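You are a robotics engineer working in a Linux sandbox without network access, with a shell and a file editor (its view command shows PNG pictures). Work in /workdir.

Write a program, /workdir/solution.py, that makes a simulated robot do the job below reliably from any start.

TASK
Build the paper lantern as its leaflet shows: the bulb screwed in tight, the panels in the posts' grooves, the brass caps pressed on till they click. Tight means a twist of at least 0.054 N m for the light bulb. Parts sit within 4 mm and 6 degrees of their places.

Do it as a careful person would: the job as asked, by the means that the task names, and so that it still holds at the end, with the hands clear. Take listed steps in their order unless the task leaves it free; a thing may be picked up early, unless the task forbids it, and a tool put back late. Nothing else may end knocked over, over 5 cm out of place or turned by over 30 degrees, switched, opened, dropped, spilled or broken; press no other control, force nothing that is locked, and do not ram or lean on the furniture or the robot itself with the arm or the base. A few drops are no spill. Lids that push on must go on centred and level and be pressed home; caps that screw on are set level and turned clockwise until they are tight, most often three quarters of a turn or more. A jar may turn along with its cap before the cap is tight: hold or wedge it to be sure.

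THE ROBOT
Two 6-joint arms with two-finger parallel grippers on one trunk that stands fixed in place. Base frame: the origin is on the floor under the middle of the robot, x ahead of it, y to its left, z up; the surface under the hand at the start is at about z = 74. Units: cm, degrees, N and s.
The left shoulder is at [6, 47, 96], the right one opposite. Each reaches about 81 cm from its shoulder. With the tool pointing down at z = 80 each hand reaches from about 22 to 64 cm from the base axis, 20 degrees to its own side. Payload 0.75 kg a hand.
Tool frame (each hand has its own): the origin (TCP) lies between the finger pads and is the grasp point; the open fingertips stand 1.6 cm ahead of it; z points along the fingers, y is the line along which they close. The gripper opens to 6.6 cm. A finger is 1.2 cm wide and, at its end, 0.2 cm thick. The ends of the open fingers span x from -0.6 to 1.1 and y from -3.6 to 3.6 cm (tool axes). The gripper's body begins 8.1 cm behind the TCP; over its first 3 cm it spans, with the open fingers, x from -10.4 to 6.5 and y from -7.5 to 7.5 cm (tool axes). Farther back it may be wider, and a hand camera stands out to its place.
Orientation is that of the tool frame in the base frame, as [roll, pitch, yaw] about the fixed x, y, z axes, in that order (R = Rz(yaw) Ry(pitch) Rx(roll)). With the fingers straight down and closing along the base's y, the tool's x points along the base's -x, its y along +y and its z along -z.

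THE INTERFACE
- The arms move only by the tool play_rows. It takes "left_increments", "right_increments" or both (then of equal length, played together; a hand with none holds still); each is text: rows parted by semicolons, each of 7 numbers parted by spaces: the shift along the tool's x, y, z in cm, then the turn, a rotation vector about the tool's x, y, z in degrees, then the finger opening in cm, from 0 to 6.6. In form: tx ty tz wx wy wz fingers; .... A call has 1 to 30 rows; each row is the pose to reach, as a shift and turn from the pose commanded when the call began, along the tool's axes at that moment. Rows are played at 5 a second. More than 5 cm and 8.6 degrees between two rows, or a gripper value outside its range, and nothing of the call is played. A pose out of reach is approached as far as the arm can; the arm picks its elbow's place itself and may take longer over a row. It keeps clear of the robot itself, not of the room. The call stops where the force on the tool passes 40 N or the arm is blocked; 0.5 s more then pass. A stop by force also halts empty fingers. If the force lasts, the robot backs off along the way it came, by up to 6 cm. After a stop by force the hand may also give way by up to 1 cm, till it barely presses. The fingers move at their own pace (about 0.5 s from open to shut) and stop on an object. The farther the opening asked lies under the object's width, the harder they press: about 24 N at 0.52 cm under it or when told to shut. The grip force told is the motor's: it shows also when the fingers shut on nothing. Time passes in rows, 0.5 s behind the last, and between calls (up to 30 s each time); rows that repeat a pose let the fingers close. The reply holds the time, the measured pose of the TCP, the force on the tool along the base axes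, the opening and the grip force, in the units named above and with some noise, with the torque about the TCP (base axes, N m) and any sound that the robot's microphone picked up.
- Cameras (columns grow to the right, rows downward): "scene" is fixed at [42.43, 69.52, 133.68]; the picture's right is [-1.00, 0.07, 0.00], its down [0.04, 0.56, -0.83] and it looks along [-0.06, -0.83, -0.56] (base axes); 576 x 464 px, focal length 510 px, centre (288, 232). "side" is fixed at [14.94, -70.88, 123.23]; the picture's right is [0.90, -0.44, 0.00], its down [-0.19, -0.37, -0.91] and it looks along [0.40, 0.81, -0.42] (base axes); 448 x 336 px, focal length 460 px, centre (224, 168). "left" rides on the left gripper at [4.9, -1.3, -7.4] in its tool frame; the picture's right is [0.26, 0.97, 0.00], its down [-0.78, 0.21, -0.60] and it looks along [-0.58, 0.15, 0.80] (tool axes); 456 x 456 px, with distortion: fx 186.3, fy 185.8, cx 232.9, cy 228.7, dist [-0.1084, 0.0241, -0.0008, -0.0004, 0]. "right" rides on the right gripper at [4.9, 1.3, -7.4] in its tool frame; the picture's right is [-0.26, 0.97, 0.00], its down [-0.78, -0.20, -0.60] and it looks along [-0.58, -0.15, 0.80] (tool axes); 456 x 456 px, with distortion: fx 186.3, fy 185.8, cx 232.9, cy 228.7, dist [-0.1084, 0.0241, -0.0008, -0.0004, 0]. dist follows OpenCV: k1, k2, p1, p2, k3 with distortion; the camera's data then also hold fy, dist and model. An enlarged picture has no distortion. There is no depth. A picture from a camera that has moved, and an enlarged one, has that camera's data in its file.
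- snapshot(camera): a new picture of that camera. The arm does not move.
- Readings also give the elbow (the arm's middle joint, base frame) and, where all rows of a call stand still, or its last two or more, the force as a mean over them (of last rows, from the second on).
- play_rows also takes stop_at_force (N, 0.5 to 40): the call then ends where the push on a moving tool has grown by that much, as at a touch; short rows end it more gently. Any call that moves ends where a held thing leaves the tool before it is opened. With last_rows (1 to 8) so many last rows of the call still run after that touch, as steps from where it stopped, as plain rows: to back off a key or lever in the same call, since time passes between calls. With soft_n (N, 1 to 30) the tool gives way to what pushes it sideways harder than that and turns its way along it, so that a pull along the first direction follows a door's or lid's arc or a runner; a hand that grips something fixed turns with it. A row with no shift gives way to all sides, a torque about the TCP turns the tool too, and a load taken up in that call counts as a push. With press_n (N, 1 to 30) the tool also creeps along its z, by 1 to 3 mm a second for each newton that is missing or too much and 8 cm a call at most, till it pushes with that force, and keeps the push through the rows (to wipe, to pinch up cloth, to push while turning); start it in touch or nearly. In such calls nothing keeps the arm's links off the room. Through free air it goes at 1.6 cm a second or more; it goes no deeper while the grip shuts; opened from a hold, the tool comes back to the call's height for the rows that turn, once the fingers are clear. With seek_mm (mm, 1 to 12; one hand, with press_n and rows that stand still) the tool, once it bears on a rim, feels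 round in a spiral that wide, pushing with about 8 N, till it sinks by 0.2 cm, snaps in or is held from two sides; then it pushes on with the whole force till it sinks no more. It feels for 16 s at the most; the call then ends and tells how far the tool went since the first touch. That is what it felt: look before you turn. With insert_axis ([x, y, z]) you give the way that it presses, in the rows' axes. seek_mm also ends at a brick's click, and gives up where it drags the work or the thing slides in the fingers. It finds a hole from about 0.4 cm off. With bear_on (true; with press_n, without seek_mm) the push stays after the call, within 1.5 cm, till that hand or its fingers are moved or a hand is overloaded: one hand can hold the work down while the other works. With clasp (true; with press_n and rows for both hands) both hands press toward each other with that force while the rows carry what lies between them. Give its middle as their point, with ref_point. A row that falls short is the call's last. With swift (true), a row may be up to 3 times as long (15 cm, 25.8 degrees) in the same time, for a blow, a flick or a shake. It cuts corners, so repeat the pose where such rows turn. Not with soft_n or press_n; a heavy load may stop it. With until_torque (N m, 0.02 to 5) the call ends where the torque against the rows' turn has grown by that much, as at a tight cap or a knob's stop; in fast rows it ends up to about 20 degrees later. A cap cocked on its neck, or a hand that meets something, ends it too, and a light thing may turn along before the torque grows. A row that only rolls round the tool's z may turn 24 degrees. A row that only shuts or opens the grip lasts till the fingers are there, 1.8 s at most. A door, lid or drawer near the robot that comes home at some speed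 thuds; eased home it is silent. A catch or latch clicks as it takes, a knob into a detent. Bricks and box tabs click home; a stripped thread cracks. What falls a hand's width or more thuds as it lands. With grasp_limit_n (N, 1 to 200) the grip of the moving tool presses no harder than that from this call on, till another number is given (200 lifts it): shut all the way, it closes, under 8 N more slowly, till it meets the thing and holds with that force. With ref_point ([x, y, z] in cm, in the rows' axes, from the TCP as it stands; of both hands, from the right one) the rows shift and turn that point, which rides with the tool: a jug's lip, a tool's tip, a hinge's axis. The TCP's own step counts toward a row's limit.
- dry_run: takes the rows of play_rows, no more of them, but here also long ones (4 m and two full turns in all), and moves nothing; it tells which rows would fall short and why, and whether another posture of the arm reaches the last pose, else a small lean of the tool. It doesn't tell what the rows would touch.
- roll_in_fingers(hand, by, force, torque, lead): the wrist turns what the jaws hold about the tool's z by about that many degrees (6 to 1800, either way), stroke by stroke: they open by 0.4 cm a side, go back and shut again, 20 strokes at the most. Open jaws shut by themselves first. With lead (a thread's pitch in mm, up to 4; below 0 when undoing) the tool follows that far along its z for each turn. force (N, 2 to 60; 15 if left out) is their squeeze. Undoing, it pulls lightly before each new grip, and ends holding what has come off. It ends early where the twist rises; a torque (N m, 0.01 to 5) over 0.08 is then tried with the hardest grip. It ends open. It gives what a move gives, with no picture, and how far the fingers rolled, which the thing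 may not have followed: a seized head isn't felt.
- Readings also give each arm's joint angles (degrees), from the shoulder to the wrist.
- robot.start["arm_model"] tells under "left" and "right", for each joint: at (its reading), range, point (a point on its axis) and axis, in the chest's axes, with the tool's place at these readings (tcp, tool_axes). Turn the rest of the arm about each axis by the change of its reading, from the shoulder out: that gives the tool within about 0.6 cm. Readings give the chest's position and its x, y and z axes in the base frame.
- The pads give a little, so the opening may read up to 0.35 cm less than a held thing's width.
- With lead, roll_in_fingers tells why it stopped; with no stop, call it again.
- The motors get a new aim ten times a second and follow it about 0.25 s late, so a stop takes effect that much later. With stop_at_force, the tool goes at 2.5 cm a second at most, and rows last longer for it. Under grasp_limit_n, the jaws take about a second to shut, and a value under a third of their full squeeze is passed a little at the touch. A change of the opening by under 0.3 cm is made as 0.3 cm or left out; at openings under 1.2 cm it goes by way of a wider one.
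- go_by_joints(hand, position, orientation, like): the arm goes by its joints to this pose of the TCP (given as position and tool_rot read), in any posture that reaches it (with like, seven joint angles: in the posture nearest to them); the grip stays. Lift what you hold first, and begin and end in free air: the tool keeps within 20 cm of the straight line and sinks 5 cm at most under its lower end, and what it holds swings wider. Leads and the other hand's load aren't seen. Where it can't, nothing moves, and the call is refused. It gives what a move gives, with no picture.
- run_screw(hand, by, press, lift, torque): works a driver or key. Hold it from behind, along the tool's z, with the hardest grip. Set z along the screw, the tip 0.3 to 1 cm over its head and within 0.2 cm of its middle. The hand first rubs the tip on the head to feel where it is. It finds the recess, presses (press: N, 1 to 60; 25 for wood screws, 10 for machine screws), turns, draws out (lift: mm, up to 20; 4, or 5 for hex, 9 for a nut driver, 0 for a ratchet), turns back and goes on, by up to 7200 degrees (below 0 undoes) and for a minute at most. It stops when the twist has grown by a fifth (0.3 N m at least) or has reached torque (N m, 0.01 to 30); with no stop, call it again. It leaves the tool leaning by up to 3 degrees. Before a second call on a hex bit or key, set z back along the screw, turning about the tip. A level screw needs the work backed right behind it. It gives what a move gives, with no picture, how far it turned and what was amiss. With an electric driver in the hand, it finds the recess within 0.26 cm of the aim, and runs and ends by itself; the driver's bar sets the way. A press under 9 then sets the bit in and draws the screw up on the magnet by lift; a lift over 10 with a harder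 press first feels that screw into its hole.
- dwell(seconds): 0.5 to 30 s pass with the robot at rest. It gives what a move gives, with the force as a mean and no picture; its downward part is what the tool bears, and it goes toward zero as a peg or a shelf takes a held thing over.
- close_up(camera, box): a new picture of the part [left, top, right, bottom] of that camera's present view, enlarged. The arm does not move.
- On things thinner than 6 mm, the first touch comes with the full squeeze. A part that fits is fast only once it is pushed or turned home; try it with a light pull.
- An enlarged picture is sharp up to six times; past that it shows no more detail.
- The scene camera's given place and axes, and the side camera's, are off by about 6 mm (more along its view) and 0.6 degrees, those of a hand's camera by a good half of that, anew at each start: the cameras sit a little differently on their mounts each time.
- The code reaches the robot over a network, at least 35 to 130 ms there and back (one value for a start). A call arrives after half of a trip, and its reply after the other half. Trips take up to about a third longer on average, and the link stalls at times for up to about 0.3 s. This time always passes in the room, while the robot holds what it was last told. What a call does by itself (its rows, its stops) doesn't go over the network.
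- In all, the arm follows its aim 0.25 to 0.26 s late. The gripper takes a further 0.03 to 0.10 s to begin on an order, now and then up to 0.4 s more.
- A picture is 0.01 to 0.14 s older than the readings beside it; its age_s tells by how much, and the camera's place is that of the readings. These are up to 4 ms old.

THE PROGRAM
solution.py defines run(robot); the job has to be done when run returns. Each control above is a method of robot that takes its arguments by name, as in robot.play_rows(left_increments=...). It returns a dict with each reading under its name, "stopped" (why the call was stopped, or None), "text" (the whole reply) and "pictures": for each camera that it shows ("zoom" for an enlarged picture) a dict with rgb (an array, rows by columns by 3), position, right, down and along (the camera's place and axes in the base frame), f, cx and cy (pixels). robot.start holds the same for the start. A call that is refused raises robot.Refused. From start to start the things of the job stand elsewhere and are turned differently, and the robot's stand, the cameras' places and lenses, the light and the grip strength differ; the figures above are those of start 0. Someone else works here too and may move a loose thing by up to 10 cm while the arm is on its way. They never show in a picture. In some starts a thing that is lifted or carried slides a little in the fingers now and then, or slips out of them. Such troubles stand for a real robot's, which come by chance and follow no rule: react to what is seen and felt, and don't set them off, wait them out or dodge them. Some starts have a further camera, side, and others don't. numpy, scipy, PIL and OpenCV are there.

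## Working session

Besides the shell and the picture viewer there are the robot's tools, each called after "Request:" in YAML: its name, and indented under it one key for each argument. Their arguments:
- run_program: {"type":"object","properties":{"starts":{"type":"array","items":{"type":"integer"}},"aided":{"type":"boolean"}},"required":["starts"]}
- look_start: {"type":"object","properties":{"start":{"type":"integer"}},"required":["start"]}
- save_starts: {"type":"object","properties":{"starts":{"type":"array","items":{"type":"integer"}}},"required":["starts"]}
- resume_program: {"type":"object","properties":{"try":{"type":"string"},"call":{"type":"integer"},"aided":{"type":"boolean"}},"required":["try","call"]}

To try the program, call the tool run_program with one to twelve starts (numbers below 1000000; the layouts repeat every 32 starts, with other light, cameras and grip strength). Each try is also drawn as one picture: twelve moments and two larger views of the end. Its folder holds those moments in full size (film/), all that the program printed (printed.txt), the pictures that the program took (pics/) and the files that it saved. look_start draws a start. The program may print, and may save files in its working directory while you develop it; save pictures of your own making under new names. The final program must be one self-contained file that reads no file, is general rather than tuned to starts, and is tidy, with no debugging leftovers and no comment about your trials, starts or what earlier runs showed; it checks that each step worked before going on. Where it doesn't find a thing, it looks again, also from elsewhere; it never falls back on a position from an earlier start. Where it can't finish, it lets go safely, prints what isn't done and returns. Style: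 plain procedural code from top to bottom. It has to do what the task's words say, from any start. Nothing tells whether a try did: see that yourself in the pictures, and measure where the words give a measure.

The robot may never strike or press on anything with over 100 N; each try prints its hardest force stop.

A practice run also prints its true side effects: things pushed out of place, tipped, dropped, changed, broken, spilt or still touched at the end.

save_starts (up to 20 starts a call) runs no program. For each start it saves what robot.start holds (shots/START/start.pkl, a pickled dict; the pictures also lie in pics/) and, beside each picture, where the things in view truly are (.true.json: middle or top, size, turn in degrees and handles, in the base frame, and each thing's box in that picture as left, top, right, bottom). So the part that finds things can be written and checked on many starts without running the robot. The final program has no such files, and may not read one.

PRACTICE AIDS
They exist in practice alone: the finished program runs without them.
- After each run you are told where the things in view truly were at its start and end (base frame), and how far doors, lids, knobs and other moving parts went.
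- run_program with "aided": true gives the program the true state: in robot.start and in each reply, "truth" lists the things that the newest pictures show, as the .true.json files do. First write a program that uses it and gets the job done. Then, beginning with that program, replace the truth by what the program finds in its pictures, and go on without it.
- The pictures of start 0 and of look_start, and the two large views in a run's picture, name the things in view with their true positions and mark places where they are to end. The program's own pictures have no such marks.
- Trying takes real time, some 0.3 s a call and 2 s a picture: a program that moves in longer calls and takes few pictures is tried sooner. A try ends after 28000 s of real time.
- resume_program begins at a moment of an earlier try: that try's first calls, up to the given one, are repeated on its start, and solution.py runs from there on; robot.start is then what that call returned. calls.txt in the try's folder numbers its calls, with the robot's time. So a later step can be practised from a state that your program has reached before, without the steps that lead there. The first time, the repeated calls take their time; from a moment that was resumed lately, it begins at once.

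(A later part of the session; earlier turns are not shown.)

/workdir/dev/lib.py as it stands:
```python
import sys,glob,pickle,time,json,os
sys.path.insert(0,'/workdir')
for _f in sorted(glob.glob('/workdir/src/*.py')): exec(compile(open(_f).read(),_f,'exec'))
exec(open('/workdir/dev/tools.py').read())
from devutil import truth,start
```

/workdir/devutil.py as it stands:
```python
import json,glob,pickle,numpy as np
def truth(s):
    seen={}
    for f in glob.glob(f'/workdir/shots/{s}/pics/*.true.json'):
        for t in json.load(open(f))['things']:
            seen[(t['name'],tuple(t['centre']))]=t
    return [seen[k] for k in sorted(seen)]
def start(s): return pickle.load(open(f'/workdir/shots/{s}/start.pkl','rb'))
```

```bash
cd /workdir && cat src/e_* src/f_*
```

```text
# ---------------------------------------------------------------- keeping clear of things

FAR = 6.0
GROUND = [(np.eye(4), np.array([((20, -120, 60), (120, 120, TABLE - 0.01))])),
          (np.eye(4), np.array([((-30, -70, 70), (18.5, 70, 84))]))]


def box_list(bodies):
    """The poses of the middles of all the bodies' boxes, and their half sizes."""
    return (np.concatenate([pose[..., None, :, :] @ shift(*boxes.mean(1).T) for pose, boxes in bodies], -3),
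            np.concatenate([(boxes[:, 1] - boxes[:, 0]) / 2 for _, boxes in bodies]))


def gaps(moving, fixed, far=FAR):
    """For each of the moving bodies' stacked poses, their distance from the fixed boxes (by separating axes)."""
    (a, half_a), (b, half_b) = box_list(moving), fixed
    local = ((a[:, :, None, None, :3, 3] - b[:, None, :3, 3]) @ b[:, :3, :3])[..., 0, :]
    rough = np.linalg.norm(np.maximum(np.abs(local) - half_b, 0), axis=-1) - np.linalg.norm(half_a, axis=1)[:, None]
    n, k, m = np.nonzero(rough < far)
    own = np.swapaxes(a[n, k, :3, :3], 1, 2) @ b[m, :3, :3]
    square = np.broadcast_to(np.eye(3), own.shape)
    axes = unit(np.concatenate([square, own, np.cross(square[:, :, None], own[:, None] + 1e-7).reshape(-1, 9, 3)], 1))
    apart = (np.abs(axes @ local[n, k, m, :, None]) - np.abs(axes) @ half_b[m, :, None]
             - np.abs(axes @ np.swapaxes(own, 1, 2)) @ half_a[k, :, None])
    result = np.full(len(a), far)
    np.minimum.at(result, n, apart.max(1)[:, 0])
    return result


def grown(bodies, margin):
    return [(pose, boxes + np.array([[-margin], [margin]])) for pose, boxes in bodies]


def holder_of(cell, name):
    while name is not None and name not in HANDS:
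        name = cell["parents"][name]
    return name


def arm_at(cell, hand, q, opening=None):
    """The bodies of an arm at these joint angles, with the part that it holds."""
    arm, links = cell["arms"][hand], link_poses(shoulder(cell, hand), q)
    bodies = arm_bodies(hand, links, arm["width"] if opening is None else opening)
    return bodies + [(links[6] @ cell["poses"][name], shape_of(name)["boxes"]) for name in [arm["holds"]] if name]


def loose_bodies(cell, without=()):
    return [(pose_of(cell, name), shape_of(name)["boxes"]) for name in parts(cell)
            if name not in without and cell["parents"][name] not in without and not holder_of(cell, name)]


def room(cell, without=(), more=()):
    """The boxes of everything but the arms."""
    return box_list(GROUND + cell["scenery"] + cell["ceiling"] + loose_bodies(cell, without) + list(more))


def other_arm(cell, hand):
    return grown(arm_at(cell, OTHER[hand], joints(cell, OTHER[hand])), 2.0)


# ---------------------------------------------------------------- finding a way

JOINT_REACH = np.array([45, 45, 35, 20, 22, 12])


def finely(way, step=1.0):
    """More postures along a way through the joints' space, so that no part of the arm goes far between two."""
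    way = np.asarray(way)
    along = np.r_[0, np.cumsum(np.linalg.norm(np.diff(way, axis=0) * JOINT_REACH, axis=1) + 1e-6)]
    places = np.union1d(along, np.arange(0, along[-1], step))
    return np.stack([np.interp(places, along, joint) for joint in way.T], 1)


def straight_way(cell, hand, start, end):
    count = int(np.linalg.norm(start[:3, 3] - end[:3, 3]) / 0.7) + 3
    return posture(shoulder(cell, hand), between(start, end, np.linspace(0, 1, count)))


def find_way(cell, hand, goal, margin, fixed):
    """Postures that lead to the goal with a margin, which may be less near tight ends. None if there are none."""
    base, rng = shoulder(cell, hand), cell["random"]
    ends = np.array([joints(cell, hand), goal])
    tools = forward(base, ends)
    tight = gaps(arm_at(cell, hand, ends), fixed)

    def clear(qs):
        from_ends = np.linalg.norm((qs[:, None] - ends) * JOINT_REACH, axis=2)
        needed = np.minimum(margin, (tight - 0.15 + 0.1 * from_ends).min(1))
        return gaps(arm_at(cell, hand, qs), fixed, margin + 0.1) >= needed

    if clear(finely(ends, 1.5)).all():
        return ends
    beside = [shift(0, 0, up) @ tools @ shift(0, 0, -back) for up in (0, 3, 7, 12, 18) for back in (0, 3, 8)][1:]
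    around = (ends[0] + rng.uniform(size=(90, 1)) * (ends[1] - ends[0])
              + DEG * rng.normal((0, -18, 0, 0, 0, 0), (14, 14, 18, 20, 22, 22), (90, 6)))
    nodes = np.concatenate([posture(base, np.concatenate(beside)), around])
    nodes = np.concatenate([ends, nodes[(joint_room(nodes) > -8 * DEG) & clear(nodes)]])
    cost = np.linalg.norm((nodes[:, None] - nodes) * JOINT_REACH, axis=2) + 4
    checked = set()
    for _ in range(500):
        before = dijkstra(cost, indices=0, return_predecessors=True)[1]
        if before[1] < 0:
            break
        route = [1]
        while route[0]:
            route.insert(0, before[route[0]])
        for a, b in zip(route, route[1:]):
            if (a, b) not in checked and not clear(finely(nodes[[a, b]], 1.5)).all():
                cost[a, b] = cost[b, a] = np.inf
                break
            checked.add((a, b))
        else:
            return nodes[route]
    return None


# ---------------------------------------------------------------- moving
# A joint trails its command: by its friction, in the direction that it last turned, and by what it
# sags. Both grow with the lever of the hand's weight. What is left over is learned on the spot as a trim.

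FRICTION = DEG * np.array([[0.11, 0.03, 0.2, 0.17, 0.22, 0.12], [0, 0.016, 0.0075, 0, 0, 0]])
SAG = DEG * np.array([[0, 0.18, 0, 0, 0, 0], [0, 0.027, 0.013, 0.06, 0.03, 0]])
STIFFNESS = np.array([43, 265, 227, 10.4, 37, 10.4]) * 100
PARKED = {"left": DEG * np.array([-55, -45, 105, 0, 100, 0]), "right": DEG * np.array([55, -45, 105, 0, 100, 0])}


def torques(links, point, force):
    return np.r_[force, np.cross(point, force)] @ joint_twists(links)


def give(cell, hand, links, force):
    """How far the joints give way when the hand exerts a force at the foot of what it holds, or at its tips."""
    held = cell["arms"][hand]["holds"]
    return torques(links, apply(links[6], cell["poses"][held][:3, 3] if held else TIPS), force) / STIFFNESS


def aim_for(cell, hand, q):
    """The command that brings an arm to a true posture."""
    arm, links = cell["arms"][hand], link_poses(shoulder(cell, hand), q)
    levers = torques(links, apply(links[6], (0, 0, -12)), Z)
    lag = arm["way"] * (FRICTION[0] + FRICTION[1] * np.abs(levers)) + SAG[0] + SAG[1] * levers
    return q - joints(cell, hand) + arm["read"] + lag + arm["trim"] + give(cell, hand, links, arm["lift"] * Z)


def play(cell, hand, aims, opening=None, **options):
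    """Sends rows that command these joint angles. Gives the robot's last reply."""
    arm = cell["arms"][hand]
    if opening is not None:
        arm["opening"] = opening
    for first in range(0, len(aims), 30):
        chunk = aims[first:first + 30]
        steps = inverse(forward(SHOULDER[hand], arm["aim"])) @ forward(SHOULDER[hand], chunk)
        rows = [np.r_[to_twist(step) / (1, 1, 1, DEG, DEG, DEG), arm["opening"]] for step in steps]
        text = "; ".join(" ".join(f"{value:.4f}" for value in row) for row in rows)
        reply = note(cell, cell["robot"].play_rows(**{hand + "_increments": text}, **options))
        arm["aim"] = chunk[-1]
        if reply["stopped"]:
            restate_aim(cell, hand)
        if arm["holds"] and arm["width"] < 0.2:
            name, arm["holds"], arm["lift"] = arm["holds"], None, 0
            lose(cell, name)
            raise RuntimeError(f"{name} is no longer in the hand")
        if reply["stopped"]:
            break
    return reply


def restate_aim(cell, hand):
    """After the robot has moved or stopped by itself, commands the pose at which the hand is."""
    arm = cell["arms"][hand]
    arm.update(trim=np.zeros(6), way=np.zeros(6), goal=joints(cell, hand))
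    arm["aim"] = aim_for(cell, hand, arm["goal"])
    tool = forward(SHOULDER[hand], arm["aim"])
    angles = np.insert(arm["aim"] * JOINT_SIGN[hand] / DEG, 2, 0)
    try:
        note(cell, cell["robot"].go_by_joints(hand=hand, position=tool[:3, 3].tolist(), like=angles.tolist(),
                                              orientation=Rotation.from_matrix(tool[:3, :3]).as_euler("xyz", True).tolist()))
    except cell["robot"].Refused:
        pass


def follow(cell, hand, way, pace=3.0, hold=0, **options):
    """Moves along a way of true postures, by about pace cm a row. Gives the robot's last reply."""
    arm = cell["arms"][hand]
    way = finely(way, 0.5)
    aims, arm["goal"] = [arm["aim"]], way[-1]
    for before, q in zip(way, way[1:]):
        arm["way"] = np.clip(arm["way"] + (q - before) / (0.05 * DEG), -1, 1)
        arm["trim"] = arm["trim"] * np.exp(-np.abs(q - before).max() / (30 * DEG))
        aims.append(aim_for(cell, hand, q))
    tools = forward(SHOULDER[hand], np.array(aims))
    steps = np.abs(np.diff(aims, axis=0)).max(1) / (2.0 * DEG)
    for k, step in enumerate(inverse(tools[:-1]) @ tools[1:]):
        twist = to_twist(step)
        steps[k] = max(steps[k], np.linalg.norm(twist[:3]), np.linalg.norm(twist[3:]) / (1.8 * DEG)) + 1e-9
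    along = np.r_[0, np.cumsum(steps)]
    count = int(along[-1] / pace) + 1
    share = np.arange(1, count + 1) / count
    places = np.r_[share - 0.5 * np.sin(2 * np.pi * share) / (2 * np.pi), np.ones(hold)] * along[-1]
    return play(cell, hand, np.stack([np.interp(places, along, joint) for joint in np.array(aims).T], 1), **options)


def go_straight(cell, hand, pose, pace=1.5, **options):
    return follow(cell, hand, straight_way(cell, hand, pose_of(cell, hand), pose), pace, **options)


def push(cell, hand, steps, pace=0.8, **options):
    """Goes on from the last goal through tool poses, each with a force that the hand exerts if it is held there."""
    qs = [posture(shoulder(cell, hand), tool) for tool, _ in steps]
    way = [q + give(cell, hand, link_poses(shoulder(cell, hand), q), force) for q, (_, force) in zip(qs, steps)]
    return follow(cell, hand, [cell["arms"][hand]["goal"]] + way, pace, **options)


def settle(cell, hand, pose, tolerance=0.2, point=(0, 0, 0), tries=4):
    """Brings a point of the tool, in free air, to where it is with the tool at this pose."""
    arm, goal = cell["arms"][hand], posture(shoulder(cell, hand), pose)
    go_straight(cell, hand, pose, 1.2)
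    for _ in range(tries):
        if np.linalg.norm(apply(pose_of(cell, hand), point) - apply(pose, point)) < tolerance:
            break
        miss = goal - joints(cell, hand)
        arm["trim"] = arm["trim"] + np.clip(0.5 * miss, -0.5 * DEG, 0.5 * DEG)
        follow(cell, hand, [joints(cell, hand), goal], 1.5)


def set_fingers(cell, hand, opening, **options):
    return play(cell, hand, np.array([cell["arms"][hand]["aim"]] * 3), opening, **options)


def travel(cell, hand, goal, pace=3.0, **options):
    """Goes to a posture round all that is known. Tells whether the hand got there."""
    for margin in (2.5, 1.6, 1.0):
        way = find_way(cell, hand, goal, margin, room(cell, more=other_arm(cell, hand)))
        if way is not None:
            return not follow(cell, hand, way, pace * min(1, margin / 2), **options)["stopped"]
    return False


def make_room(cell, hand, postures):
    """Parks the other arm if this one, on its way through these postures, would come near it."""
    way = finely(np.concatenate([[joints(cell, hand)], postures]), 4.0)
    if gaps(arm_at(cell, hand, way), box_list(other_arm(cell, hand))).min() < 3:
        travel(cell, OTHER[hand], PARKED[OTHER[hand]])


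# ---------------------------------------------------------------- measuring parts in pictures

LEAST_QUALITY = 0.42


def screens(cell, camera, name):
    """The bodies that may hide a part from a camera."""
    bodies = [(pose_of(cell, other), shape_of(other)["boxes"]) for other in parts(cell) if other != name]
    for hand in HANDS:
        links = link_poses(shoulder(cell, hand), joints(cell, hand))
        if camera == hand + " camera":
            bodies += finger_bodies(links[6], cell["arms"][hand]["width"], np.arange(0, 9.1, 0.75))
        else:
            bodies += arm_bodies(hand, links, cell["arms"][hand]["width"])
    return bodies + GROUND + cell["scenery"][:2]


def sighting(cell, camera, name):
    """A part's pose before a camera, its sensitivity and covariance, and the screens in the part's axes."""
    pose, rows = relation(cell, camera, name)
    back = inverse(pose_of(cell, name))
    return (pose, rows, rows @ cell["doubt"] @ rows.T + PICTURE_DOUBT,
            [(back @ body, boxes) for body, boxes in screens(cell, camera, name)])


def measure(cell, view, name, leeway=None, least_count=0):
    """Improves all estimates by a part's edges in a picture. Gives the match's quality, None if it is hidden.

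    Where the match is poor, the part may have moved within the leeway (a covariance).
    """
    pose, rows, spread, hiding = sighting(cell, view["camera"], name)
    shape = PLAIN_POST if name in cell["unread"] else shape_of(name)
    fit = match_shape(view, shape, pose, spread, hiding)
    if fit is None or fit["count"] < least_count:
        return None
    if fit["quality"] < 0.55 and leeway is not None:
        wider = match_shape(view, shape, pose, spread + leeway, hiding)
        if wider and wider["count"] > (220 if name == "base" else 60) and wider["quality"] > max(0.5, fit["quality"] + 0.15):
            loosen(cell, name, leeway)
            fit, spread = wider, spread + leeway
    if fit["quality"] < LEAST_QUALITY - 0.1 * (name == "racks") or fit["surprise"] > 35:
        return 0.0
    absorb(cell, rows, spread, fit["information"], fit["twist"])
    return fit["quality"]


def slide_doubt(cell, name, shifts, turns_deg):
    """How a held part may move between the pads. One that is held by its ends may also tilt."""
    tilt = 1.2 + 6 * (abs(cell["poses"][name][1, 2]) > 0.7)
    return doubt((shifts, 0.03, shifts), (tilt, turns_deg, tilt), inverse(cell["poses"][name]))


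def resting_doubt(name, pose, shifts, turn_deg):
    """How a part may move on the table."""
    middle = shift(*corners_of_shape(shape_of(name), pose).mean(0))
    return doubt((shifts, shifts, 0.02), (0.1, 0.1, turn_deg), inverse(pose) @ middle) + doubt(0.03, 2) * (kind_of(name) in LYING)


def leeway_of(cell, name):
    """How a part may have moved unnoticed."""
    if cell["parents"][name] in HANDS:
        return slide_doubt(cell, name, 0.7, 8)
    if cell["parents"][name] is None:
        return resting_doubt(name, pose_of(cell, name), 0.7, 7)
    return doubt(0.1, 2)


def zoom_box(cell, camera, points):
    """The box of a camera's picture that shows the points, or as many of them as it can."""
    lens = cell["lenses"][camera]
    pixels = np.clip(to_pixels(lens, apply(inverse(pose_of(cell, camera)), points)), 0, lens["size"])
    low, high = pixels.min(0), pixels.max(0)
    half = lens["size"] / 2 * np.clip(((high - low) / lens["size"]).max(), 1 / 6, 1)
    middle = np.clip((low + high) / 2, half, lens["size"] - half)
    return np.round(np.r_[middle - half, middle + half]).astype(int)


def round_about(points, radius):
    return (np.reshape(points, (-1, 1, 3)) + radius * np.r_[np.eye(3), -np.eye(3)]).reshape(-1, 3)


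def corners_of_shape(shape, pose):
    return apply(pose, list(itertools.product(*zip(shape["boxes"].min((0, 1)), shape["boxes"].max((0, 1))))))


def corners_of(cell, name):
    return corners_of_shape(shape_of(name), pose_of(cell, name))


def take_view(cell, camera, points):
    """An enlarged picture of the place where these points are."""
    reply = cell["robot"].close_up(camera=camera.split()[0], box=zoom_box(cell, camera, points).tolist())
    return make_view(camera, reply["pictures"]["zoom"])


def look(cell, camera, names, points):
    """Measures the parts in one picture of the points. Gives each part's quality."""
    view = take_view(cell, camera, points)
    return {name: measure(cell, view, name, leeway_of(cell, name)) for name in names}


# ---------------------------------------------------------------- choosing where to look from

def imagine_view(cell, camera, points):
    lens, box = cell["lenses"][camera], zoom_box(cell, camera, points)
    scale = lens["size"][0] / (box[2] - box[0])
    return dict(lens, focal=lens["focal"] * scale, centre=(lens["centre"] - box[:2]) * scale)


def imagine_look(cell, camera, names, points):
    """Lessens the doubts as a picture would. Gives the number of edge samples of each part."""
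    view, counts = imagine_view(cell, camera, points), []
    for name in names:
        pose, rows, spread, hiding = sighting(cell, camera, name)
        samples = edge_samples(view, shape_of(name), pose, hiding)
        counts.append(len(samples[0]))
        if counts[-1] >= 30:
            _, normals, motion = sample_motion(view, pose, *samples[:2])
            slopes = (normals[:, None] @ motion)[:, 0]
            absorb(cell, rows, spread, 0.4 * slopes.T @ (slopes / sample_variance(view, pose, samples)[:, None]))
    return counts


def viewpoints(cell, hand, point, distances, margin, keep_off=(), count=40):
    """Postures, well clear of everything, in which the hand's camera has a point in sight."""
    rng, n = cell["random"], 2500
    mount, base = cell["poses"][hand + " camera"], shoulder(cell, hand)
    azimuth = heading(point - base[:3, 3]) + rng.normal(0, 50 * DEG, n)
    tools = (tool_turn(azimuth, rng.uniform(-25, 60, n) * DEG) @ turn_x(rng.normal(0, 20 * DEG, n))
             @ turn_z(rng.normal(0, 25 * DEG, n)))
    sight = unit(np.c_[rng.uniform(-0.5, 0.5, n), rng.uniform(-0.55, 0.25, n), np.ones(n)])
    target = apply(mount, sight * rng.uniform(*distances, (n, 1)))
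    tools[:, :3, 3] = point - (tools[:, :3, :3] @ target[:, :, None])[..., 0]
    qs = posture(base, tools)
    qs = qs[joint_room(qs) > 3 * DEG][:10 * count]
    if len(qs) == 0:
        return qs
    fixed = room(cell, more=other_arm(cell, hand) + list(keep_off))
    return qs[gaps(arm_at(cell, hand, qs), fixed, margin + 0.1) > margin][:count]


def imagine_at(cell, hand, q):
    trial = copy_of(cell)
    set_reading(trial, hand, q - joints(cell, hand) + cell["arms"][hand]["read"])
    return trial


def joint_travel(cell, hand, q):
    return np.linalg.norm((q - joints(cell, hand)) * JOINT_REACH, axis=-1)


def go_look(cell, hand, q):
    return travel(cell, hand, q, hold=1, opening=6.6)


def calibrate(cell, hand):
    """Looks at the base from very different postures, till the hand's true pose follows from its joints."""
    camera, done = hand + " camera", 0
    for _ in range(14):
        qs = viewpoints(cell, hand, apply(pose_of(cell, "base"), (0, 0, 3)), (20, 42), 5.5 if done < 3 else 4, count=120)
        gains = []
        for q in qs:
            trial = imagine_at(cell, hand, q)
            spread = sighting(trial, camera, "base")[2]
            shown = imagine_look(trial, camera, ["base"], corners_of(cell, "base"))[0]
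            gains.append(np.linalg.slogdet(spread)[1] - np.linalg.slogdet(sighting(trial, camera, "base")[2])[1]
                         - 20 * (shown < 400) - joint_travel(cell, hand, q) / (6 if done < 2 else 60))
        if len(qs) and go_look(cell, hand, qs[np.argmax(gains)]):
            check_places(cell, ["base"] * (done < 4))
            border = 1 + 2 * point_doubt(cell, camera, "base", [(0, 0, 0)])
            seen = look(cell, camera, ["base"], round_about(corners_of(cell, "base"), border))["base"]
            done += bool(seen)
            check_places(cell, ["base"] * (not seen))
        if done == 8:
            return
    insist(done > 4, f"the {hand} hand does not see the base")


def sharpen(cell, name, against, points, tolerance, names, helper=None, keep_off=(), rounds=4):
    """Looks at the named parts till some points of one are known well against another frame.

    The helper is a hand that may go elsewhere to look. Gives each part's best quality, None if it was hidden.
    """
    qualities, used = dict.fromkeys(names), set()
    for done in range(rounds):
        before = point_doubt(cell, against, name, points)
        if done and before < tolerance:
            break
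        shown = round_about(np.concatenate([corners_of(cell, part) for part in names]), 0.6)
        options = [(camera, None) for camera in cell["lenses"] if camera not in used]
        if helper:
            middle = apply(pose_of(cell, name), points).mean(0)
            options += [(helper + " camera", q) for q in viewpoints(cell, helper, middle, (14, 34), 3, keep_off, 20)]
        worth = []
        for camera, q in options:
            trial = copy_of(cell) if q is None else imagine_at(cell, helper, q)
            imagine_look(trial, camera, names, shown)
            effort = 0 if q is None else 0.15 + joint_travel(cell, helper, q) / 400
            worth.append(np.log(before / max(point_doubt(trial, against, name, points), 0.8 * tolerance)) - effort)
        if not options or (done and max(worth) < 0.05):
            break
        camera, q = options[np.argmax(worth)]
        if q is None or go_look(cell, helper, q):
            used.add(camera)
            for part, quality in look(cell, camera, names, shown).items():
                qualities[part] = quality if qualities[part] is None else max(qualities[part], quality or 0)
    return qualities
```

```bash
cd /workdir && cat dev/s_full.py dev/harness.py dev/mock.py mockall lg; cat dev/e12.py
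```

```text
_survey=survey
def survey(cell):
    try: _survey(cell)
    finally:
        if 'base' in cell['poses'] and 'racks' in cell['poses']: compare(cell)
    checkpoint(cell,'surveyed')
import inspect
def caller(n=2): return sys._getframe(n).f_code.co_name
_push=push
def push(c,h,s,*a,**k):
    r=_push(c,h,s,*a,**k)
    if caller()=='press_cap': say('  press tips mm',((apply(pose_of(c,h),TIPS)-apply(s[-1][0],TIPS))*10).round(1),apply(pose_of(c,h),TIPS),'F',s[-1][1],'read',c['arms'][h]['force'],'w',c['arms'][h]['width'],r[h+'_grasp_force'])
    return r
traced('roll_wrist',None,lambda r,c,h,a,**k:('%.0f'%(a/DEG),'tq',r[h+'_ft_torque'][2],'w',r[h+'_width'],'g',r[h+'_grasp_force'],'Fz',r[h+'_force'][2],'z',r[h+'_position'][2]))
traced('turn_bulb',lambda c,h,s:('bulb z %.2f'%c['poses']['bulb'][2,3],'base',brief(pose_of(c,'base'))),lambda r,*a:(r,))
traced('watch_base',None,lambda r,c,h:(r and round(r,2),brief(pose_of(c,'base'))))
traced('find_turned',None,lambda r,c:(r,))
traced('is_at',None,lambda r,c,*a,**k:(a[0],r))
traced('pressing_pose',None,lambda r,c,n:(r[0],'opening',r[2],'x',r[1][:3,0],'y',r[1][:3,1],'z',r[1][:3,2]))
run=guarded(run)
import re,traceback
DEV={'n':0,'t':0,'log':None,'views':0,'t0':time.time(),'last':None,'cell':None}
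def say(*a):
    if DEV['log'] is None: DEV['log']=open('log.txt','w');os.makedirs('views',exist_ok=True)
    print('[%d %.0fs]'%(DEV['n'],DEV['t']),*[('%.2f'%x if isinstance(x,float) else x) for x in a],file=DEV['log'],flush=True)
class Proxy:
    def __init__(s,robot): s.r=robot;s.start=robot.start;s.Refused=robot.Refused
    def __getattr__(s,k):
        def call(**kw):
            try: r=getattr(s.r,k)(**kw)
            except s.Refused as e: say('REFUSED',k,str(e)[:300]);raise
            DEV['n']+=1;DEV['t']=r.get('time_s',DEV['t']);DEV['last']=r
            if k not in('close_up','snapshot'): DEV.setdefault('calls',[]).append((DEV['n'],k,kw,{a:b for a,b in r.items() if a not in('pictures','text','truth')}))
            extra=[l for l in r['text'].splitlines() if not re.match(r'(stops so far|time_s|left_|right_|chest|left joints|right joints|left joints allow)',l) and l.strip() and 'joints allow' not in l]
            if k not in('close_up','snapshot') and (r['stopped'] or extra): say('   reply',k,(' | '.join(extra) or r['stopped'])[:300])
            return r
        return call
def bare(cell): return dict(copy_of(cell),robot=None,lenses={k:{a:b for a,b in v.items() if a in('camera','dist','focal','centre','size')} for k,v in cell['lenses'].items()})
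def checkpoint(cell,label):
    pickle.dump((DEV['n'],label,bare(cell)),open('cp_%04d.pkl'%DEV['n'],'wb'));say('CHECKPOINT',label)
def restore(robot,path):
    n,label,cell=pickle.load(open(path,'rb'));DEV['n']=n;cell['robot']=robot;cell.setdefault('rested',{});note(cell,robot.start)
    for h in HANDS:
        a=cell['arms'][h];a.setdefault('lift',0)
        if 'goal' not in a: a['goal']=joints(cell,h);a['trim']=np.zeros(6)
    return cell
_take_view=take_view
def take_view(cell,camera,points):
    v=_take_view(cell,camera,points);v['id']=DEV['n'];v['fits']=[]
    if DEV['log'] is None: say('')
    c=bare(cell);c['doubt']=c['doubt'].astype(np.float32) if 0 else c['doubt'][:6*len(c['slots']),:6*len(c['slots'])]
    pickle.dump((c,v),open('views/%04d.pkl'%v['id'],'wb'));Image.fromarray(v['rgb']).save('views/%04d.jpg'%v['id'],quality=88);return v
_match_shape=match_shape
def match_shape(view,shape,pose,spread,screens=()):
    f=_match_shape(view,shape,pose,spread,screens);DEV.setdefault('fits',[]).append((pose,f));return f
_measure=measure
def measure(cell,view,name,leeway=None,**k):
    DEV['fits']=[];q=_measure(cell,view,name,leeway,**k);F=DEV['fits'];wide=bool(q and len(F)>1 and F[1][1] and F[1][1]['quality']==q);pose,f=F[int(wide)]
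    if 'id' in view:
        if f:
            say('   see',view['id'],view['camera'].split()[0],name,'q%.2f n%d s%.0f'%(f['quality'],f['count'],f['surprise']),('WIDER' if wide else '') if q else 'REJECTED',f['twist'][:3],(f['twist'][3:]/DEG).round(1))
            view['fits'].append((pose@from_twist(f['twist']),f));Image.fromarray(draw(view,view['fits'])).save('views/%04d.jpg'%view['id'],quality=88)
        else: say('   see',view['id'],view['camera'].split()[0],name,'hidden')
    return q
def Q(q): return {k:v and round(float(v),2) for k,v in q.items()}
def brief(T): return '%s yaw %.1f tilt %.1f'%(T[:3,3],heading(T[:3,0] if abs(T[2,2])>.7 else T[:3,2])/DEG,np.arccos(np.clip(T[2,2],-1,1))/DEG)
def guarded(f):
    def run(robot):
        try: f(Proxy(robot))
        except Exception: say(traceback.format_exc());print(traceback.format_exc()[-700:])
        pickle.dump(DEV.get('calls'),open('calls.pkl','wb'))
        say('END real %.0fs cpu %.0fs'%(time.time()-DEV['t0'],time.process_time()))
    return run
import sys;sys.path.insert(0,'/workdir')
from devutil import truth as saved_truth,start as saved_start
def which_start(robot):
    for s in range(32):
        if os.path.exists(f'/workdir/shots/{s}') and np.allclose(saved_start(s)['pictures']['scene']['position'],robot.start['pictures']['scene']['position'],atol=.02): return s

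def lean_of(T): return 'lean %d az %d'%(round(np.arccos(min(1,-T[2,2]))/DEG*(1 if T[2,0]<=0 else -1)),round(heading(T[:3,2])/DEG))
def rel(cell,name,place):
    t=to_twist(inverse(place)@pose_of(cell,name));return 'mm %s deg %s'%((t[:3]*10).round(1),(t[3:]/DEG).round(1))
def photo(cell,camera,points,r=1): return take_view(cell,camera+' camera',round_about(points,r))

def traced(name,show=None,after=None):
    f=globals()[name]
    def g(cell,*a,**k):
        if show: say(name,*show(cell,*a,**k))
        r=f(cell,*a,**k)
        if after: say('  ->',name,*after(r,cell,*a,**k))
        return r
    g.__name__=name;globals()[name]=g
def held(cell,h): return cell['arms'][h]['holds']
traced('pick_up',lambda c,h,n,g,*a:(h,n,lean_of(pose_of(c,n)@GRIPS[kind_of(n)]['taken'][g]),'at',GRIPS[kind_of(n)]['held'][g][:3,3],brief(pose_of(c,n))),lambda r,c,h,*a:('width',c['arms'][h]['width']))
traced('put_down',lambda c,h,p:(h,brief(p)))
traced('let_go',lambda c,h,*a:(h,held(c,h),brief(pose_of(c,held(c,h))),lean_of(pose_of(c,h))))
traced('hover',None,lambda r,c,h,p,*a,**k:(rel(c,held(c,h),p),))
traced('ease_in',None,lambda r,c,h,*s,**k:(rel(c,held(c,h),s[-1][0]),'F',s[-1][1],'read',c['arms'][h]['force']))
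traced('line_up',None,lambda r,c,h,onto,pts,*a,**k:(onto,'sd %.3f'%point_doubt(c,onto,held(c,h),pts),rel(c,held(c,h),pose_of(c,onto))))
traced('in_grooves',None,lambda r,c,h,side:(r,[apply(inverse(pose_of(c,c['fitted']['post',k%4])),apply(pose_of(c,held(c,h)),PANEL_FEET))[:,:2].round(2).tolist() for k in (side,side+1)]))
traced('examine',None,lambda r,c,cam,n,g,spot:(cam,n,spot[:2],r,brief(pose_of(c,n)) if r else ''))
traced('choose_site',None,lambda r,c:(brief(r),'cpu %.0f'%time.process_time()))
traced('is_seated',None,lambda r,c,n,k:(n,k,r,rel(c,n,seat(c,GOALS[kind_of(n)][k][0])) if n in c['poses'] else ''))
traced('calibrate',None,lambda r,c,h,*a:(h,c['angles'][h+' offsets']/DEG,'sd',np.sqrt(np.diag(c['doubt'])[slot(c,h+' offsets')])/DEG))
traced('note_grooves',None,lambda r,c,v,n:(n,c['unread'].get(n,'read yaw %.0f'%(heading(pose_of(c,n)[:3,0])/DEG))))
traced('slide_base',lambda c,p:(brief(p[0]),'->',brief(p[-1])),lambda r,c,p:(brief(pose_of(c,'base')),))
traced('locate_racks',None,lambda r,c:(brief(pose_of(c,'racks')),))
traced('lose',lambda c,n:(n,))
traced('travel',None,None)
_persist=persist
def persist(cell,step,*a):
    say('=====',step.__name__,*[x if isinstance(x,str) else '' for x in a]);r=_persist(cell,step,*a)
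    if step.__name__ in('fit_next','set_base','screw_bulb','press_cap'): checkpoint(cell,step.__name__+' '+str(len(cell['fitted'])))
    return r
_print=print
def print(*a,**k):
    if 'file' not in k: say('!!',*a)
    _print(*a,**k)
def layout_of(cell):
    b=pose_of(cell,'base')[:2,3];r=pose_of(cell,'racks')[:2,3]
    d={s:true_parts(saved_truth(s)) for s in range(32) if os.path.exists(f'/workdir/shots/{s}')}
    s=min(d,key=lambda s:np.linalg.norm(d[s]['base'][:2,3]-b)+np.linalg.norm(d[s]['post 1'][:2,3]+(0,7.8)-r)+abs(wrap(heading(d[s]['base'][:3,0])-heading(pose_of(cell,'base')[:3,0]),np.pi/2))*10)
    return s,d[s]
def compare(cell):
    s,P=layout_of(cell);out=['layout %d'%s]
    for n in KIT:
        if n not in cell['poses']: out.append(n+' MISSING');continue
        T=pose_of(cell,n);k=kind_of(n);m=lambda T:corners_of_shape(SHAPES[k],T).mean(0)
        U=min((P[o] for o in P if kind_of(o)==k),key=lambda U:np.linalg.norm(m(U)-m(T)));ax=2 if k in LYING else 0
        e=np.linalg.norm((m(U)-m(T))[:2]);a=wrap(heading(T[:3,ax])-heading(U[:3,ax]),{'base':np.pi/2,'frame':np.pi,'panel':np.pi}.get(k,2*np.pi))/DEG
        out.append('%s %.1f/%.0f%s'%(n.replace(' ',''),e,a,'<<<' if e>1.2 or abs(a)>8 else ''))
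    say('COMPARE',*out)
# kinematic mock: ideal joints and perception; tests the planning of the whole job
exec(open('/workdir/dev/lib.py').read())
V=os.environ.get('V')
def lean_of(T): return round(np.arccos(min(1,-T[2,2]))/DEG*(1 if T[2,0]<=0 else -1)),round(heading(T[:3,2])/DEG)
LOG=[];ST={}
def restate_aim(cell,hand): cell['arms'][hand].update(trim=np.zeros(6),way=np.zeros(6),goal=joints(cell,hand),aim=joints(cell,hand))
def follow(cell,hand,way,pace=3,hold=0,opening=None,**k):
    arm=cell['arms'][hand];way=finely(way,.7)
    if opening is not None: arm['width']=arm['opening']=opening
    lim=np.minimum(way-(JOINT_RANGE[0]-DEG*np.array([10,10,8,10,8,8])),JOINT_RANGE[1]+DEG*np.array([10,3,5,10,5,8])-way)
    if lim.min()<0: LOG.append('LIMIT j%d %.0f'%(np.argmin(lim.min(0))+1,lim.min()/DEG))
    b=arm_bodies(hand,link_poses(shoulder(cell,hand),way),arm['width'])
    g=gaps(b[:-2],room(cell,more=arm_at(cell,OTHER[hand],joints(cell,OTHER[hand])))).min()
    if g<.3: LOG.append('CLOSE %.1f in %s'%(g,sys._getframe(3).f_code.co_name))
    ST['len']=ST.get('len',0)+np.linalg.norm(np.diff(way,axis=0)*JOINT_REACH,axis=1).sum()
    arm['read']=way[-1];arm['goal']=arm['aim']=way[-1];return {'stopped':None}
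def give(*a): return np.zeros(6)
def play(cell,hand,aims,opening=None,**k):
    arm=cell['arms'][hand]
    if opening is not None: arm['opening']=opening;arm['width']=opening or (3.3 if sys._getframe(2).f_code.co_name=='screw_bulb' else arm['width']-1.3 if arm['width']>2 else .4)
    if sys._getframe(1).f_code.co_name=='screw_bulb': cell['poses']['bulb']=shift(0,0,BULB_TIGHT)@turn_z(0)
    return {hand+'_ft_torque':[0,0,.2],'stopped':None}
def sharpen(cell,name,against,points,tol,names,*a,**k): return dict.fromkeys(names,.8)
def point_doubt(*a): return 0
def check_places(*a): pass
def survey(cell): put_truth(cell,ST['truth'])
_pu=take_hold
def take_hold(cell,hand,name,g):
    LOG.append('%s:%s%s'%(hand[0].upper(),name,lean_of(pose_of(cell,name)@GRIPS[kind_of(name)]['taken'][g])));_pu(cell,hand,name,g)
_lg=let_go
def let_go(cell,hand,pose,c,parent=None):
    LOG[-1]+='>%s%s'%('' if parent else '[%.0f,%.0f]'%tuple(pose[:2,3]),lean_of(pose_of(cell,hand)));_lg(cell,hand,pose,c,parent)
_ei=ease_in
def ease_in(cell,hand,*s,**k):
    cell['snaps']+=s[-1][1][2]<-6;return _ei(cell,hand,*s,**k)
_is=is_seated
def is_seated(cell,name,k): return True
_cs=choose_site
def choose_site(cell):
    t=time.time();s=_cs(cell);LOG.append('SITE (%.1f,%.1f|%.0f) %.1f t%.0f'%(*s[:2,3],heading(s[:3,0])/DEG,sum(site_eases(cell,s,[])),time.time()-t));return s
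_fs=screw_bulb
def screw_bulb(cell):
    over=shift(*apply(pose_of(cell,'bulb'),(0,0,5.7)));LOG.append('stroke %d'%(max(free_stroke(cell,h,over)[0] for h in HANDS)/DEG));_fs(cell)
_print=print
def print(*a): LOG.append('!! '+' '.join(map(str,a)))
if __name__=='__main__':
  for s in map(int,sys.argv[1:]):
    LOG.clear();ST.clear();ST['truth']=truth(s);t=time.time();run(Fake(start(s)))
    _print(s,'t%.0f len%.0f'%(time.time()-t,ST['len']),' '.join(l.replace(', ',',') for l in LOG if V or l[1]!=':' or '[' in l),flush=True)
#!/bin/bash
# mockall a b c ... : runs the mock on two cores
cd /workdir; printf '%s\n' "$@" | V=1 OMP_NUM_THREADS=1 xargs -P2 -n1 python3 dev/mock.py 2>&1 | sed -E 's/(!! Trouble: [^.]*\. )\1+/\1x /g' | sort -n
#!/bin/bash
# lg RUN [see] : the log of a run, without the ordinary sightings
for f in /workdir/runs/$1*/log.txt; do echo "== $f"; if [ -n "$2" ]; then cat $f; else awk '!/   see /||/REJECTED|WIDER/' $f; fi | sed 's/np.float64//g' | cut -c1-230; done
exec(open('/workdir/dev/s_full.py').read())
def caps(robot):
    cell=restore(robot,'/workdir/runs/029_start2/cp_0442.pkl' if robot.start['time_s']<880 else '/workdir/runs/029_start4/cp_0470.pkl');cell['snaps']=0
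    persist(cell,press_cap,'cap 2')
    for _ in range(3):
        persist(cell,fit_next,'cap');persist(cell,press_cap,list(cell["fitted"].values())[-1])
    park(cell)
run=guarded(caps)
```

```bash
cd /workdir && ./lg 031_start42 see | grep -n "is_seated panel 4" | head -3; ./lg 031_start42 see | awk '/pick_up.*panel 4/{f=1} f{print; n++} n>75{exit}' | cut -c1-200
```

```text
479:[364 776s]   -> is_seated panel 4 1 False mm [ 0.2 -0.9  4.3] deg [-0.1  0.1 -0.1]
512:[387 824s]   -> is_seated panel 4 2 True mm [ 0.7  0.8 -0. ] deg [  -0.     0.8 -179.8]
[313 678s] pick_up left panel 4 lean -40 az -92 at [-1.27  0.   12.91] [55.56 14.41 74.49] yaw 90.1 tilt 1.6
[315 687s]    see 315 left panel 4 q0.62 n437 s7  [0.03 0.17 0.04] [ 0.1 -0.  -0.2]
[320 693s]    see 320 scene panel 4 q0.75 n505 s0  [-0.22  0.01  0.02] [-0.   0.4  0.2]
[320 693s]   -> line_up None sd 0.171 mm [552.2 141.9 791.3] deg [ 1.   1.4 90.4]
[320 693s]   -> pick_up width 0.38
[323 703s]    see 323 right base q0.79 n129 s3  [ 0.15  0.12 -0.05] [-0.1 -0.  -0.2]
[323 703s]    see 323 right post 3 q0.80 n66 s1  [ 0.   -0.02  0.01] [ 0.7 -0.   0.6]
[323 703s]    see 323 right post 2 q0.63 n116 s0  [ 0.02 -0.01 -0.  ] [ 0.3 -0.1  0.2]
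[323 703s]    see 323 right panel 4 q0.67 n154 s4  [ 0.78 -0.09  0.17] [-0.9 -2.6  0.9]
[324 703s]    see 324 scene base q0.63 n155 s3  [-0.1  -0.08 -0.  ] [-0. -0.  0.]
[324 703s]    see 324 scene post 3 q0.75 n212 s1  [ 0.   -0.01 -0.  ] [-0.   0.2  0.8]
[324 703s]    see 324 scene post 2 q0.66 n196 s2  [0.02 0.01 0.01] [-0.  -0.1  0.8]
[324 703s]    see 324 scene panel 4 q0.66 n263 s35 REJECTED [-0.38  0.19  0.13] [ 0.5  0.7 -0.7]
[325 703s]    see 325 side base q0.59 n133 s2  [0.02 0.02 0.01] [-0. -0.  0.]
[325 703s]    see 325 side post 3 q0.61 n111 s1  [0.   0.   0.01] [-0.1 -0.1  0.1]
[325 703s]    see 325 side post 2 q0.84 n157 s4  [ 0.02 -0.01  0.02] [-0.   0.   0.4]
[325 703s]    see 325 side panel 4 q0.64 n179 s12  [-0.25  0.13  0.12] [ 0.2  0.4 -0.4]
[326 703s]    see 326 left base hidden
[326 703s]    see 326 left post 3 hidden
[326 703s]    see 326 left post 2 hidden
[326 703s]    see 326 left panel 4 q0.71 n80 s1  [ 0.02  0.03 -0.06] [ 0.1 -0.1 -0.1]
[326 703s]   -> line_up base sd 0.085 mm [-66.5   9.7 199.7] deg [  1.5  -2.  101.3]
[329 708s]   -> hover mm [ 0.1  0.  -0.1] deg [-0.1  0.  -0.1]
[330 709s]   -> ease_in mm [ 0.9  0.5 -1.3] deg [ 0.1 -0.1  0.2] F [0. 0. 0.] read [ 0.5 -2.3  3.2]
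[331 716s]   -> ease_in mm [ 0.  -1.2  0.6] deg [-0.2  0.3  0. ] F [0. 0. 0.] read [ 3.7 -8.4  0.1]
[332 720s]   -> ease_in mm [ 1.9 -1.1 -0.6] deg [-0.  -0.2  0.2] F [0. 0. 0.] read [-5.6 11.6 -4. ]
[333 726s]   -> ease_in mm [-0.5 -1.3  1.9] deg [-0.1  0.1 -0.2] F [0. 0. 0.] read [ 4.3 -8.9  0.5]
[334 726s]    see 334 right base q0.78 n189 s2  [ 0.02  0.02 -0.05] [-0.1  0.   0.2]
[334 726s]    see 334 right post 3 q0.77 n77 s0  [ 0.    0.01 -0.  ] [-0.   0.  -0.6]
[334 726s]    see 334 right post 2 q0.63 n142 s2  [-0.01 -0.    0.  ] [ 0.8 -0.5 -0.7]
[334 726s]    see 334 right panel 4 q0.70 n189 s1  [-0.5   0.15 -0.05] [ 0.7  2.3 -0.5]
[335 726s]    see 335 scene base q0.81 n188 s3  [-0.03 -0.02  0.  ] [ 0.  0. -0.]
[335 726s]    see 335 scene post 3 q0.69 n204 s1  [-0.01  0.01 -0.01] [-0.1 -0.   0.3]
[335 726s]    see 335 scene post 2 q0.57 n228 s0  [-0. -0.  0.] [ 0.  -0.  -0.4]
[335 726s]    see 335 scene panel 4 q0.66 n252 s2  [ 0.04 -0.04 -0.09] [ 0.   0.3 -0.3]
[336 726s]    see 336 left base hidden
[336 726s]    see 336 left post 3 hidden
[336 726s]    see 336 left post 2 hidden
[336 726s]    see 336 left panel 4 q0.80 n82 s2  [-0.02 -0.04  0.02] [-0.  -0.1  0.1]
[336 726s]   -> line_up base sd 0.077 mm [-54.2  -5.1 151.5] deg [-1.6  2.6 88.9]
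[336 726s]   -> in_grooves False [[[1.07, 0.05], [10.86, -0.35]], [[0.18, 10.06], [-0.08, 0.28]]]
[338 736s]   -> ease_in mm [ 1.4 -1.5  0.4] deg [-0.3 -0.  -0.1] F [0. 0. 0.] read [  7.5 -13.1   1.8]
[339 736s]    see 339 scene base q0.78 n202 s0  [-0.01 -0.    0.  ] [-0.  0.  0.]
[339 736s]    see 339 scene post 3 q0.68 n130 s1  [-0.    0.01 -0.  ] [-0.2 -0.7  0.5]
[339 736s]    see 339 scene post 2 q0.58 n234 s1  [0. 0. 0.] [-0.7 -0.   0.2]
[339 736s]    see 339 scene panel 4 q0.67 n233 s1  [0.01 0.09 0.09] [0.3 0.1 0.5]
[340 736s]    see 340 right base q0.79 n220 s2  [ 0.02  0.01 -0.02] [-0.   0.  -0.1]
[340 736s]    see 340 right post 3 q0.82 n70 s2  [-0.01 -0.01 -0.  ] [ 0.  -0.1 -0.6]
[340 736s]    see 340 right post 2 q0.63 n146 s1  [-0.02  0.02  0.  ] [ 0.1  0.  -0.3]
[340 736s]    see 340 right panel 4 q0.73 n165 s4  [ 0.03 -0.02 -0.02] [-0.2 -0.4  0. ]
[341 736s]    see 341 side base q0.58 n157 s1  [0.   0.01 0.01] [-0. -0.  0.]
[341 736s]    see 341 side post 3 q0.59 n106 s1  [-0.    0.01  0.  ] [ 0.  -0.1  0.3]
[341 736s]    see 341 side post 2 q0.76 n189 s2  [ 0.01 -0.    0.  ] [-0.   0.   0.3]
[341 736s]    see 341 side panel 4 q0.61 n159 s0  [-0.01  0.01 -0.  ] [-0.  0. -0.]
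[341 736s]   -> line_up base sd 0.077 mm [-53.6   1.5 142. ] deg [ 0.1 -0.4 90.5]
[341 736s]   -> in_grooves False [[[0.6, -0.03], [10.4, -0.18]], [[0.15, 10.57], [0.12, 0.77]]]
[342 739s]   -> ease_in mm [0.2 1.3 0.2] deg [ 0.2 -0.1 -0.2] F [0. 0. 0.] read [-5.9 12.8 -4.4]
[344 741s]    see 344 right base q0.80 n196 s0  [ 0.02  0.01 -0.01] [-0.  -0.  -0.1]
[344 741s]    see 344 right post 3 q0.79 n68 s0  [ 0.   -0.01  0.  ] [ 0.3  0.  -0.2]
[344 741s]    see 344 right post 2 q0.64 n120 s0  [-0.01  0.01 -0.  ] [-0.3  0.  -0.1]
[344 741s]    see 344 right panel 4 q0.71 n166 s0  [ 0.05 -0.01 -0.  ] [-0.1 -0.3  0.3]
[345 741s]    see 345 scene base q0.69 n176 s1  [-0.01 -0.01 -0.  ] [0. 0. 0.]
[345 741s]    see 345 scene post 3 q0.71 n218 s2  [ 0.01 -0.01 -0.  ] [0.1 0.9 0.4]
[345 741s]    see 345 scene post 2 q0.66 n200 s1  [0. 0. 0.] [-0.  -0.   0.8]
[345 741s]    see 345 scene panel 4 q0.70 n258 s1  [-0.03 -0.03  0.02] [-0.  -0.  -0.6]
[345 741s]   -> line_up base sd 0.064 mm [-65.1   5.5 197.6] deg [  0.4  -0.  101. ]
[349 746s]   -> hover mm [-1.   1.   1.2] deg [ 0.2  0.3 -0.2]
[350 747s]   -> ease_in mm [-1.5 -1.2  2.7] deg [-0.2  0.3  0.1] F [0. 0. 0.] read [ 1.6 -2.3  2.8]
[352 755s]   -> ease_in mm [-0.9 -1.5  0.8] deg [-0.1  0.3  0.1] F [0. 0. 0.] read [ 2.7 -7.1 -0.8]
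[353 759s]   -> ease_in mm [-0.6 -1.   0.4] deg [ 0.  -0.   0.2] F [0. 0. 0.] read [-5.2 11.9 -3.2]
[355 767s]   -> ease_in mm [-0.1  0.2 -0.4] deg [0.2 0.2 0.1] F [0. 0. 0.] read [  6.2 -12.3   1.5]
[356 767s]    see 356 right base q0.80 n224 s0  [-0.   -0.01 -0.01] [-0. -0.  0.]
[356 767s]    see 356 right post 3 q0.79 n70 s0  [0. 0. 0.] [ 0.3 -0.  -0.6]
[356 767s]    see 356 right post 2 q0.65 n143 s1  [-0.02  0.    0.  ] [ 0.1  0.  -0.9]
[356 767s]    see 356 right panel 4 q0.72 n178 s0  [-0.08  0.02 -0.05] [ 0.   0.6 -0.3]
[357 767s]    see 357 scene base q0.76 n206 s1  [-0.01 -0.    0.  ] [-0.   0.   0.1]
```

```bash
cd /workdir && ./lg 031_start42 see | sed -n '462,482p' | cut -c1-200; ./vw 031_start42 2 560 364 357
```

```text
[356 767s]    see 356 right post 3 q0.79 n70 s0  [0. 0. 0.] [ 0.3 -0.  -0.6]
[356 767s]    see 356 right post 2 q0.65 n143 s1  [-0.02  0.    0.  ] [ 0.1  0.  -0.9]
[356 767s]    see 356 right panel 4 q0.72 n178 s0  [-0.08  0.02 -0.05] [ 0.   0.6 -0.3]
[357 767s]    see 357 scene base q0.76 n206 s1  [-0.01 -0.    0.  ] [-0.   0.   0.1]
[357 767s]    see 357 scene post 3 q0.67 n202 s1  [-0.   -0.01 -0.  ] [-0.3 -0.4  0. ]
[357 767s]    see 357 scene post 2 q0.58 n230 s0  [ 0. -0. -0.] [-0.   0.  -0.2]
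[357 767s]    see 357 scene panel 4 q0.68 n242 s1  [0.09 0.   0.  ] [-0.1 -0.3  0.4]
[357 767s]   -> line_up base sd 0.080 mm [-54.6   0.3 149.9] deg [-0.3  0.5 90.1]
[357 767s]   -> in_grooves True [[[0.63, -0.02], [10.42, -0.17]], [[0.01, 10.38], [-0.02, 0.58]]]
[358 770s]   -> ease_in mm [-0.7  0.6  0.5] deg [-0.1  0.3  0. ] F [-0. -0. -0.] read [ 0.3 -2.5  3.3]
[359 771s]   -> ease_in mm [-0.3  0.8  0.7] deg [-0.1  0.2  0.3] F [-0. -0. -0.] read [ 1.5 -1.7  2.7]
[360 773s]   -> ease_in mm [-0.2 -0.   1.9] deg [-0.2  0.3 -0.2] F [-0. -0. -1.] read [-0.5  3.1  5.4]
[360 773s] let_go left panel 4 [ 26.9  -10.97  76.94] yaw 74.0 tilt 0.5 lean -40 az -106
[363 776s]    see 363 side base q0.59 n250 s1  [ 0.01 -0.02  0.01] [-0. -0.  0.]
[363 776s]    see 363 side panel 4 q0.72 n112 s5  [ 0.05 -0.08  0.41] [ 0.   0.  -0.2]
[364 776s]    see 364 left base q0.83 n84 s1  [ 0.05 -0.07  0.07] [-0.1 -0.1  0.1]
[364 776s]    see 364 left panel 4 q0.59 n396 s2  [-0.02 -0.    0.02] [-0.2  0.   0.1]
[364 776s]   -> is_seated panel 4 1 False mm [ 0.2 -0.9  4.3] deg [-0.1  0.1 -0.1]
[364 776s] !! Trouble: panel 4 is not at its seat.
[364 776s] pick_up right panel 4 lean 0 az -37 at [ 0.3  0.  13.1] [ 27.   -10.96  77.18] yaw 74.2 tilt 0.2
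[367 790s]    see 367 right panel 4 q0.60 n313 s4  [0.06 0.09 0.02] [-0.1 -0.1  0.1]
```

View /tmp/m.png

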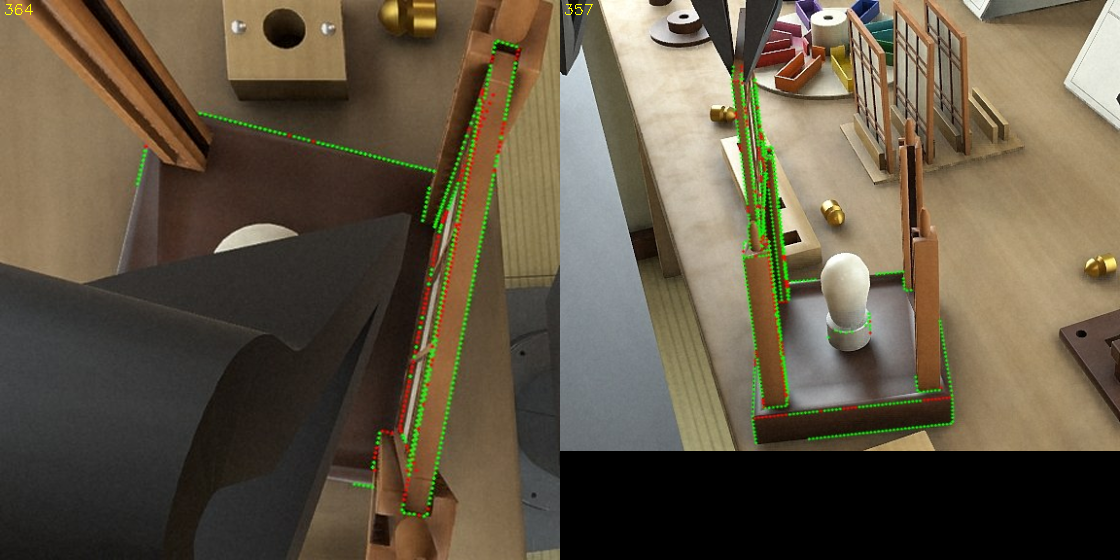

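```bash
cd /workdir && ./vw 031_start42 2 700 363 367
```

```text
(no output)
```

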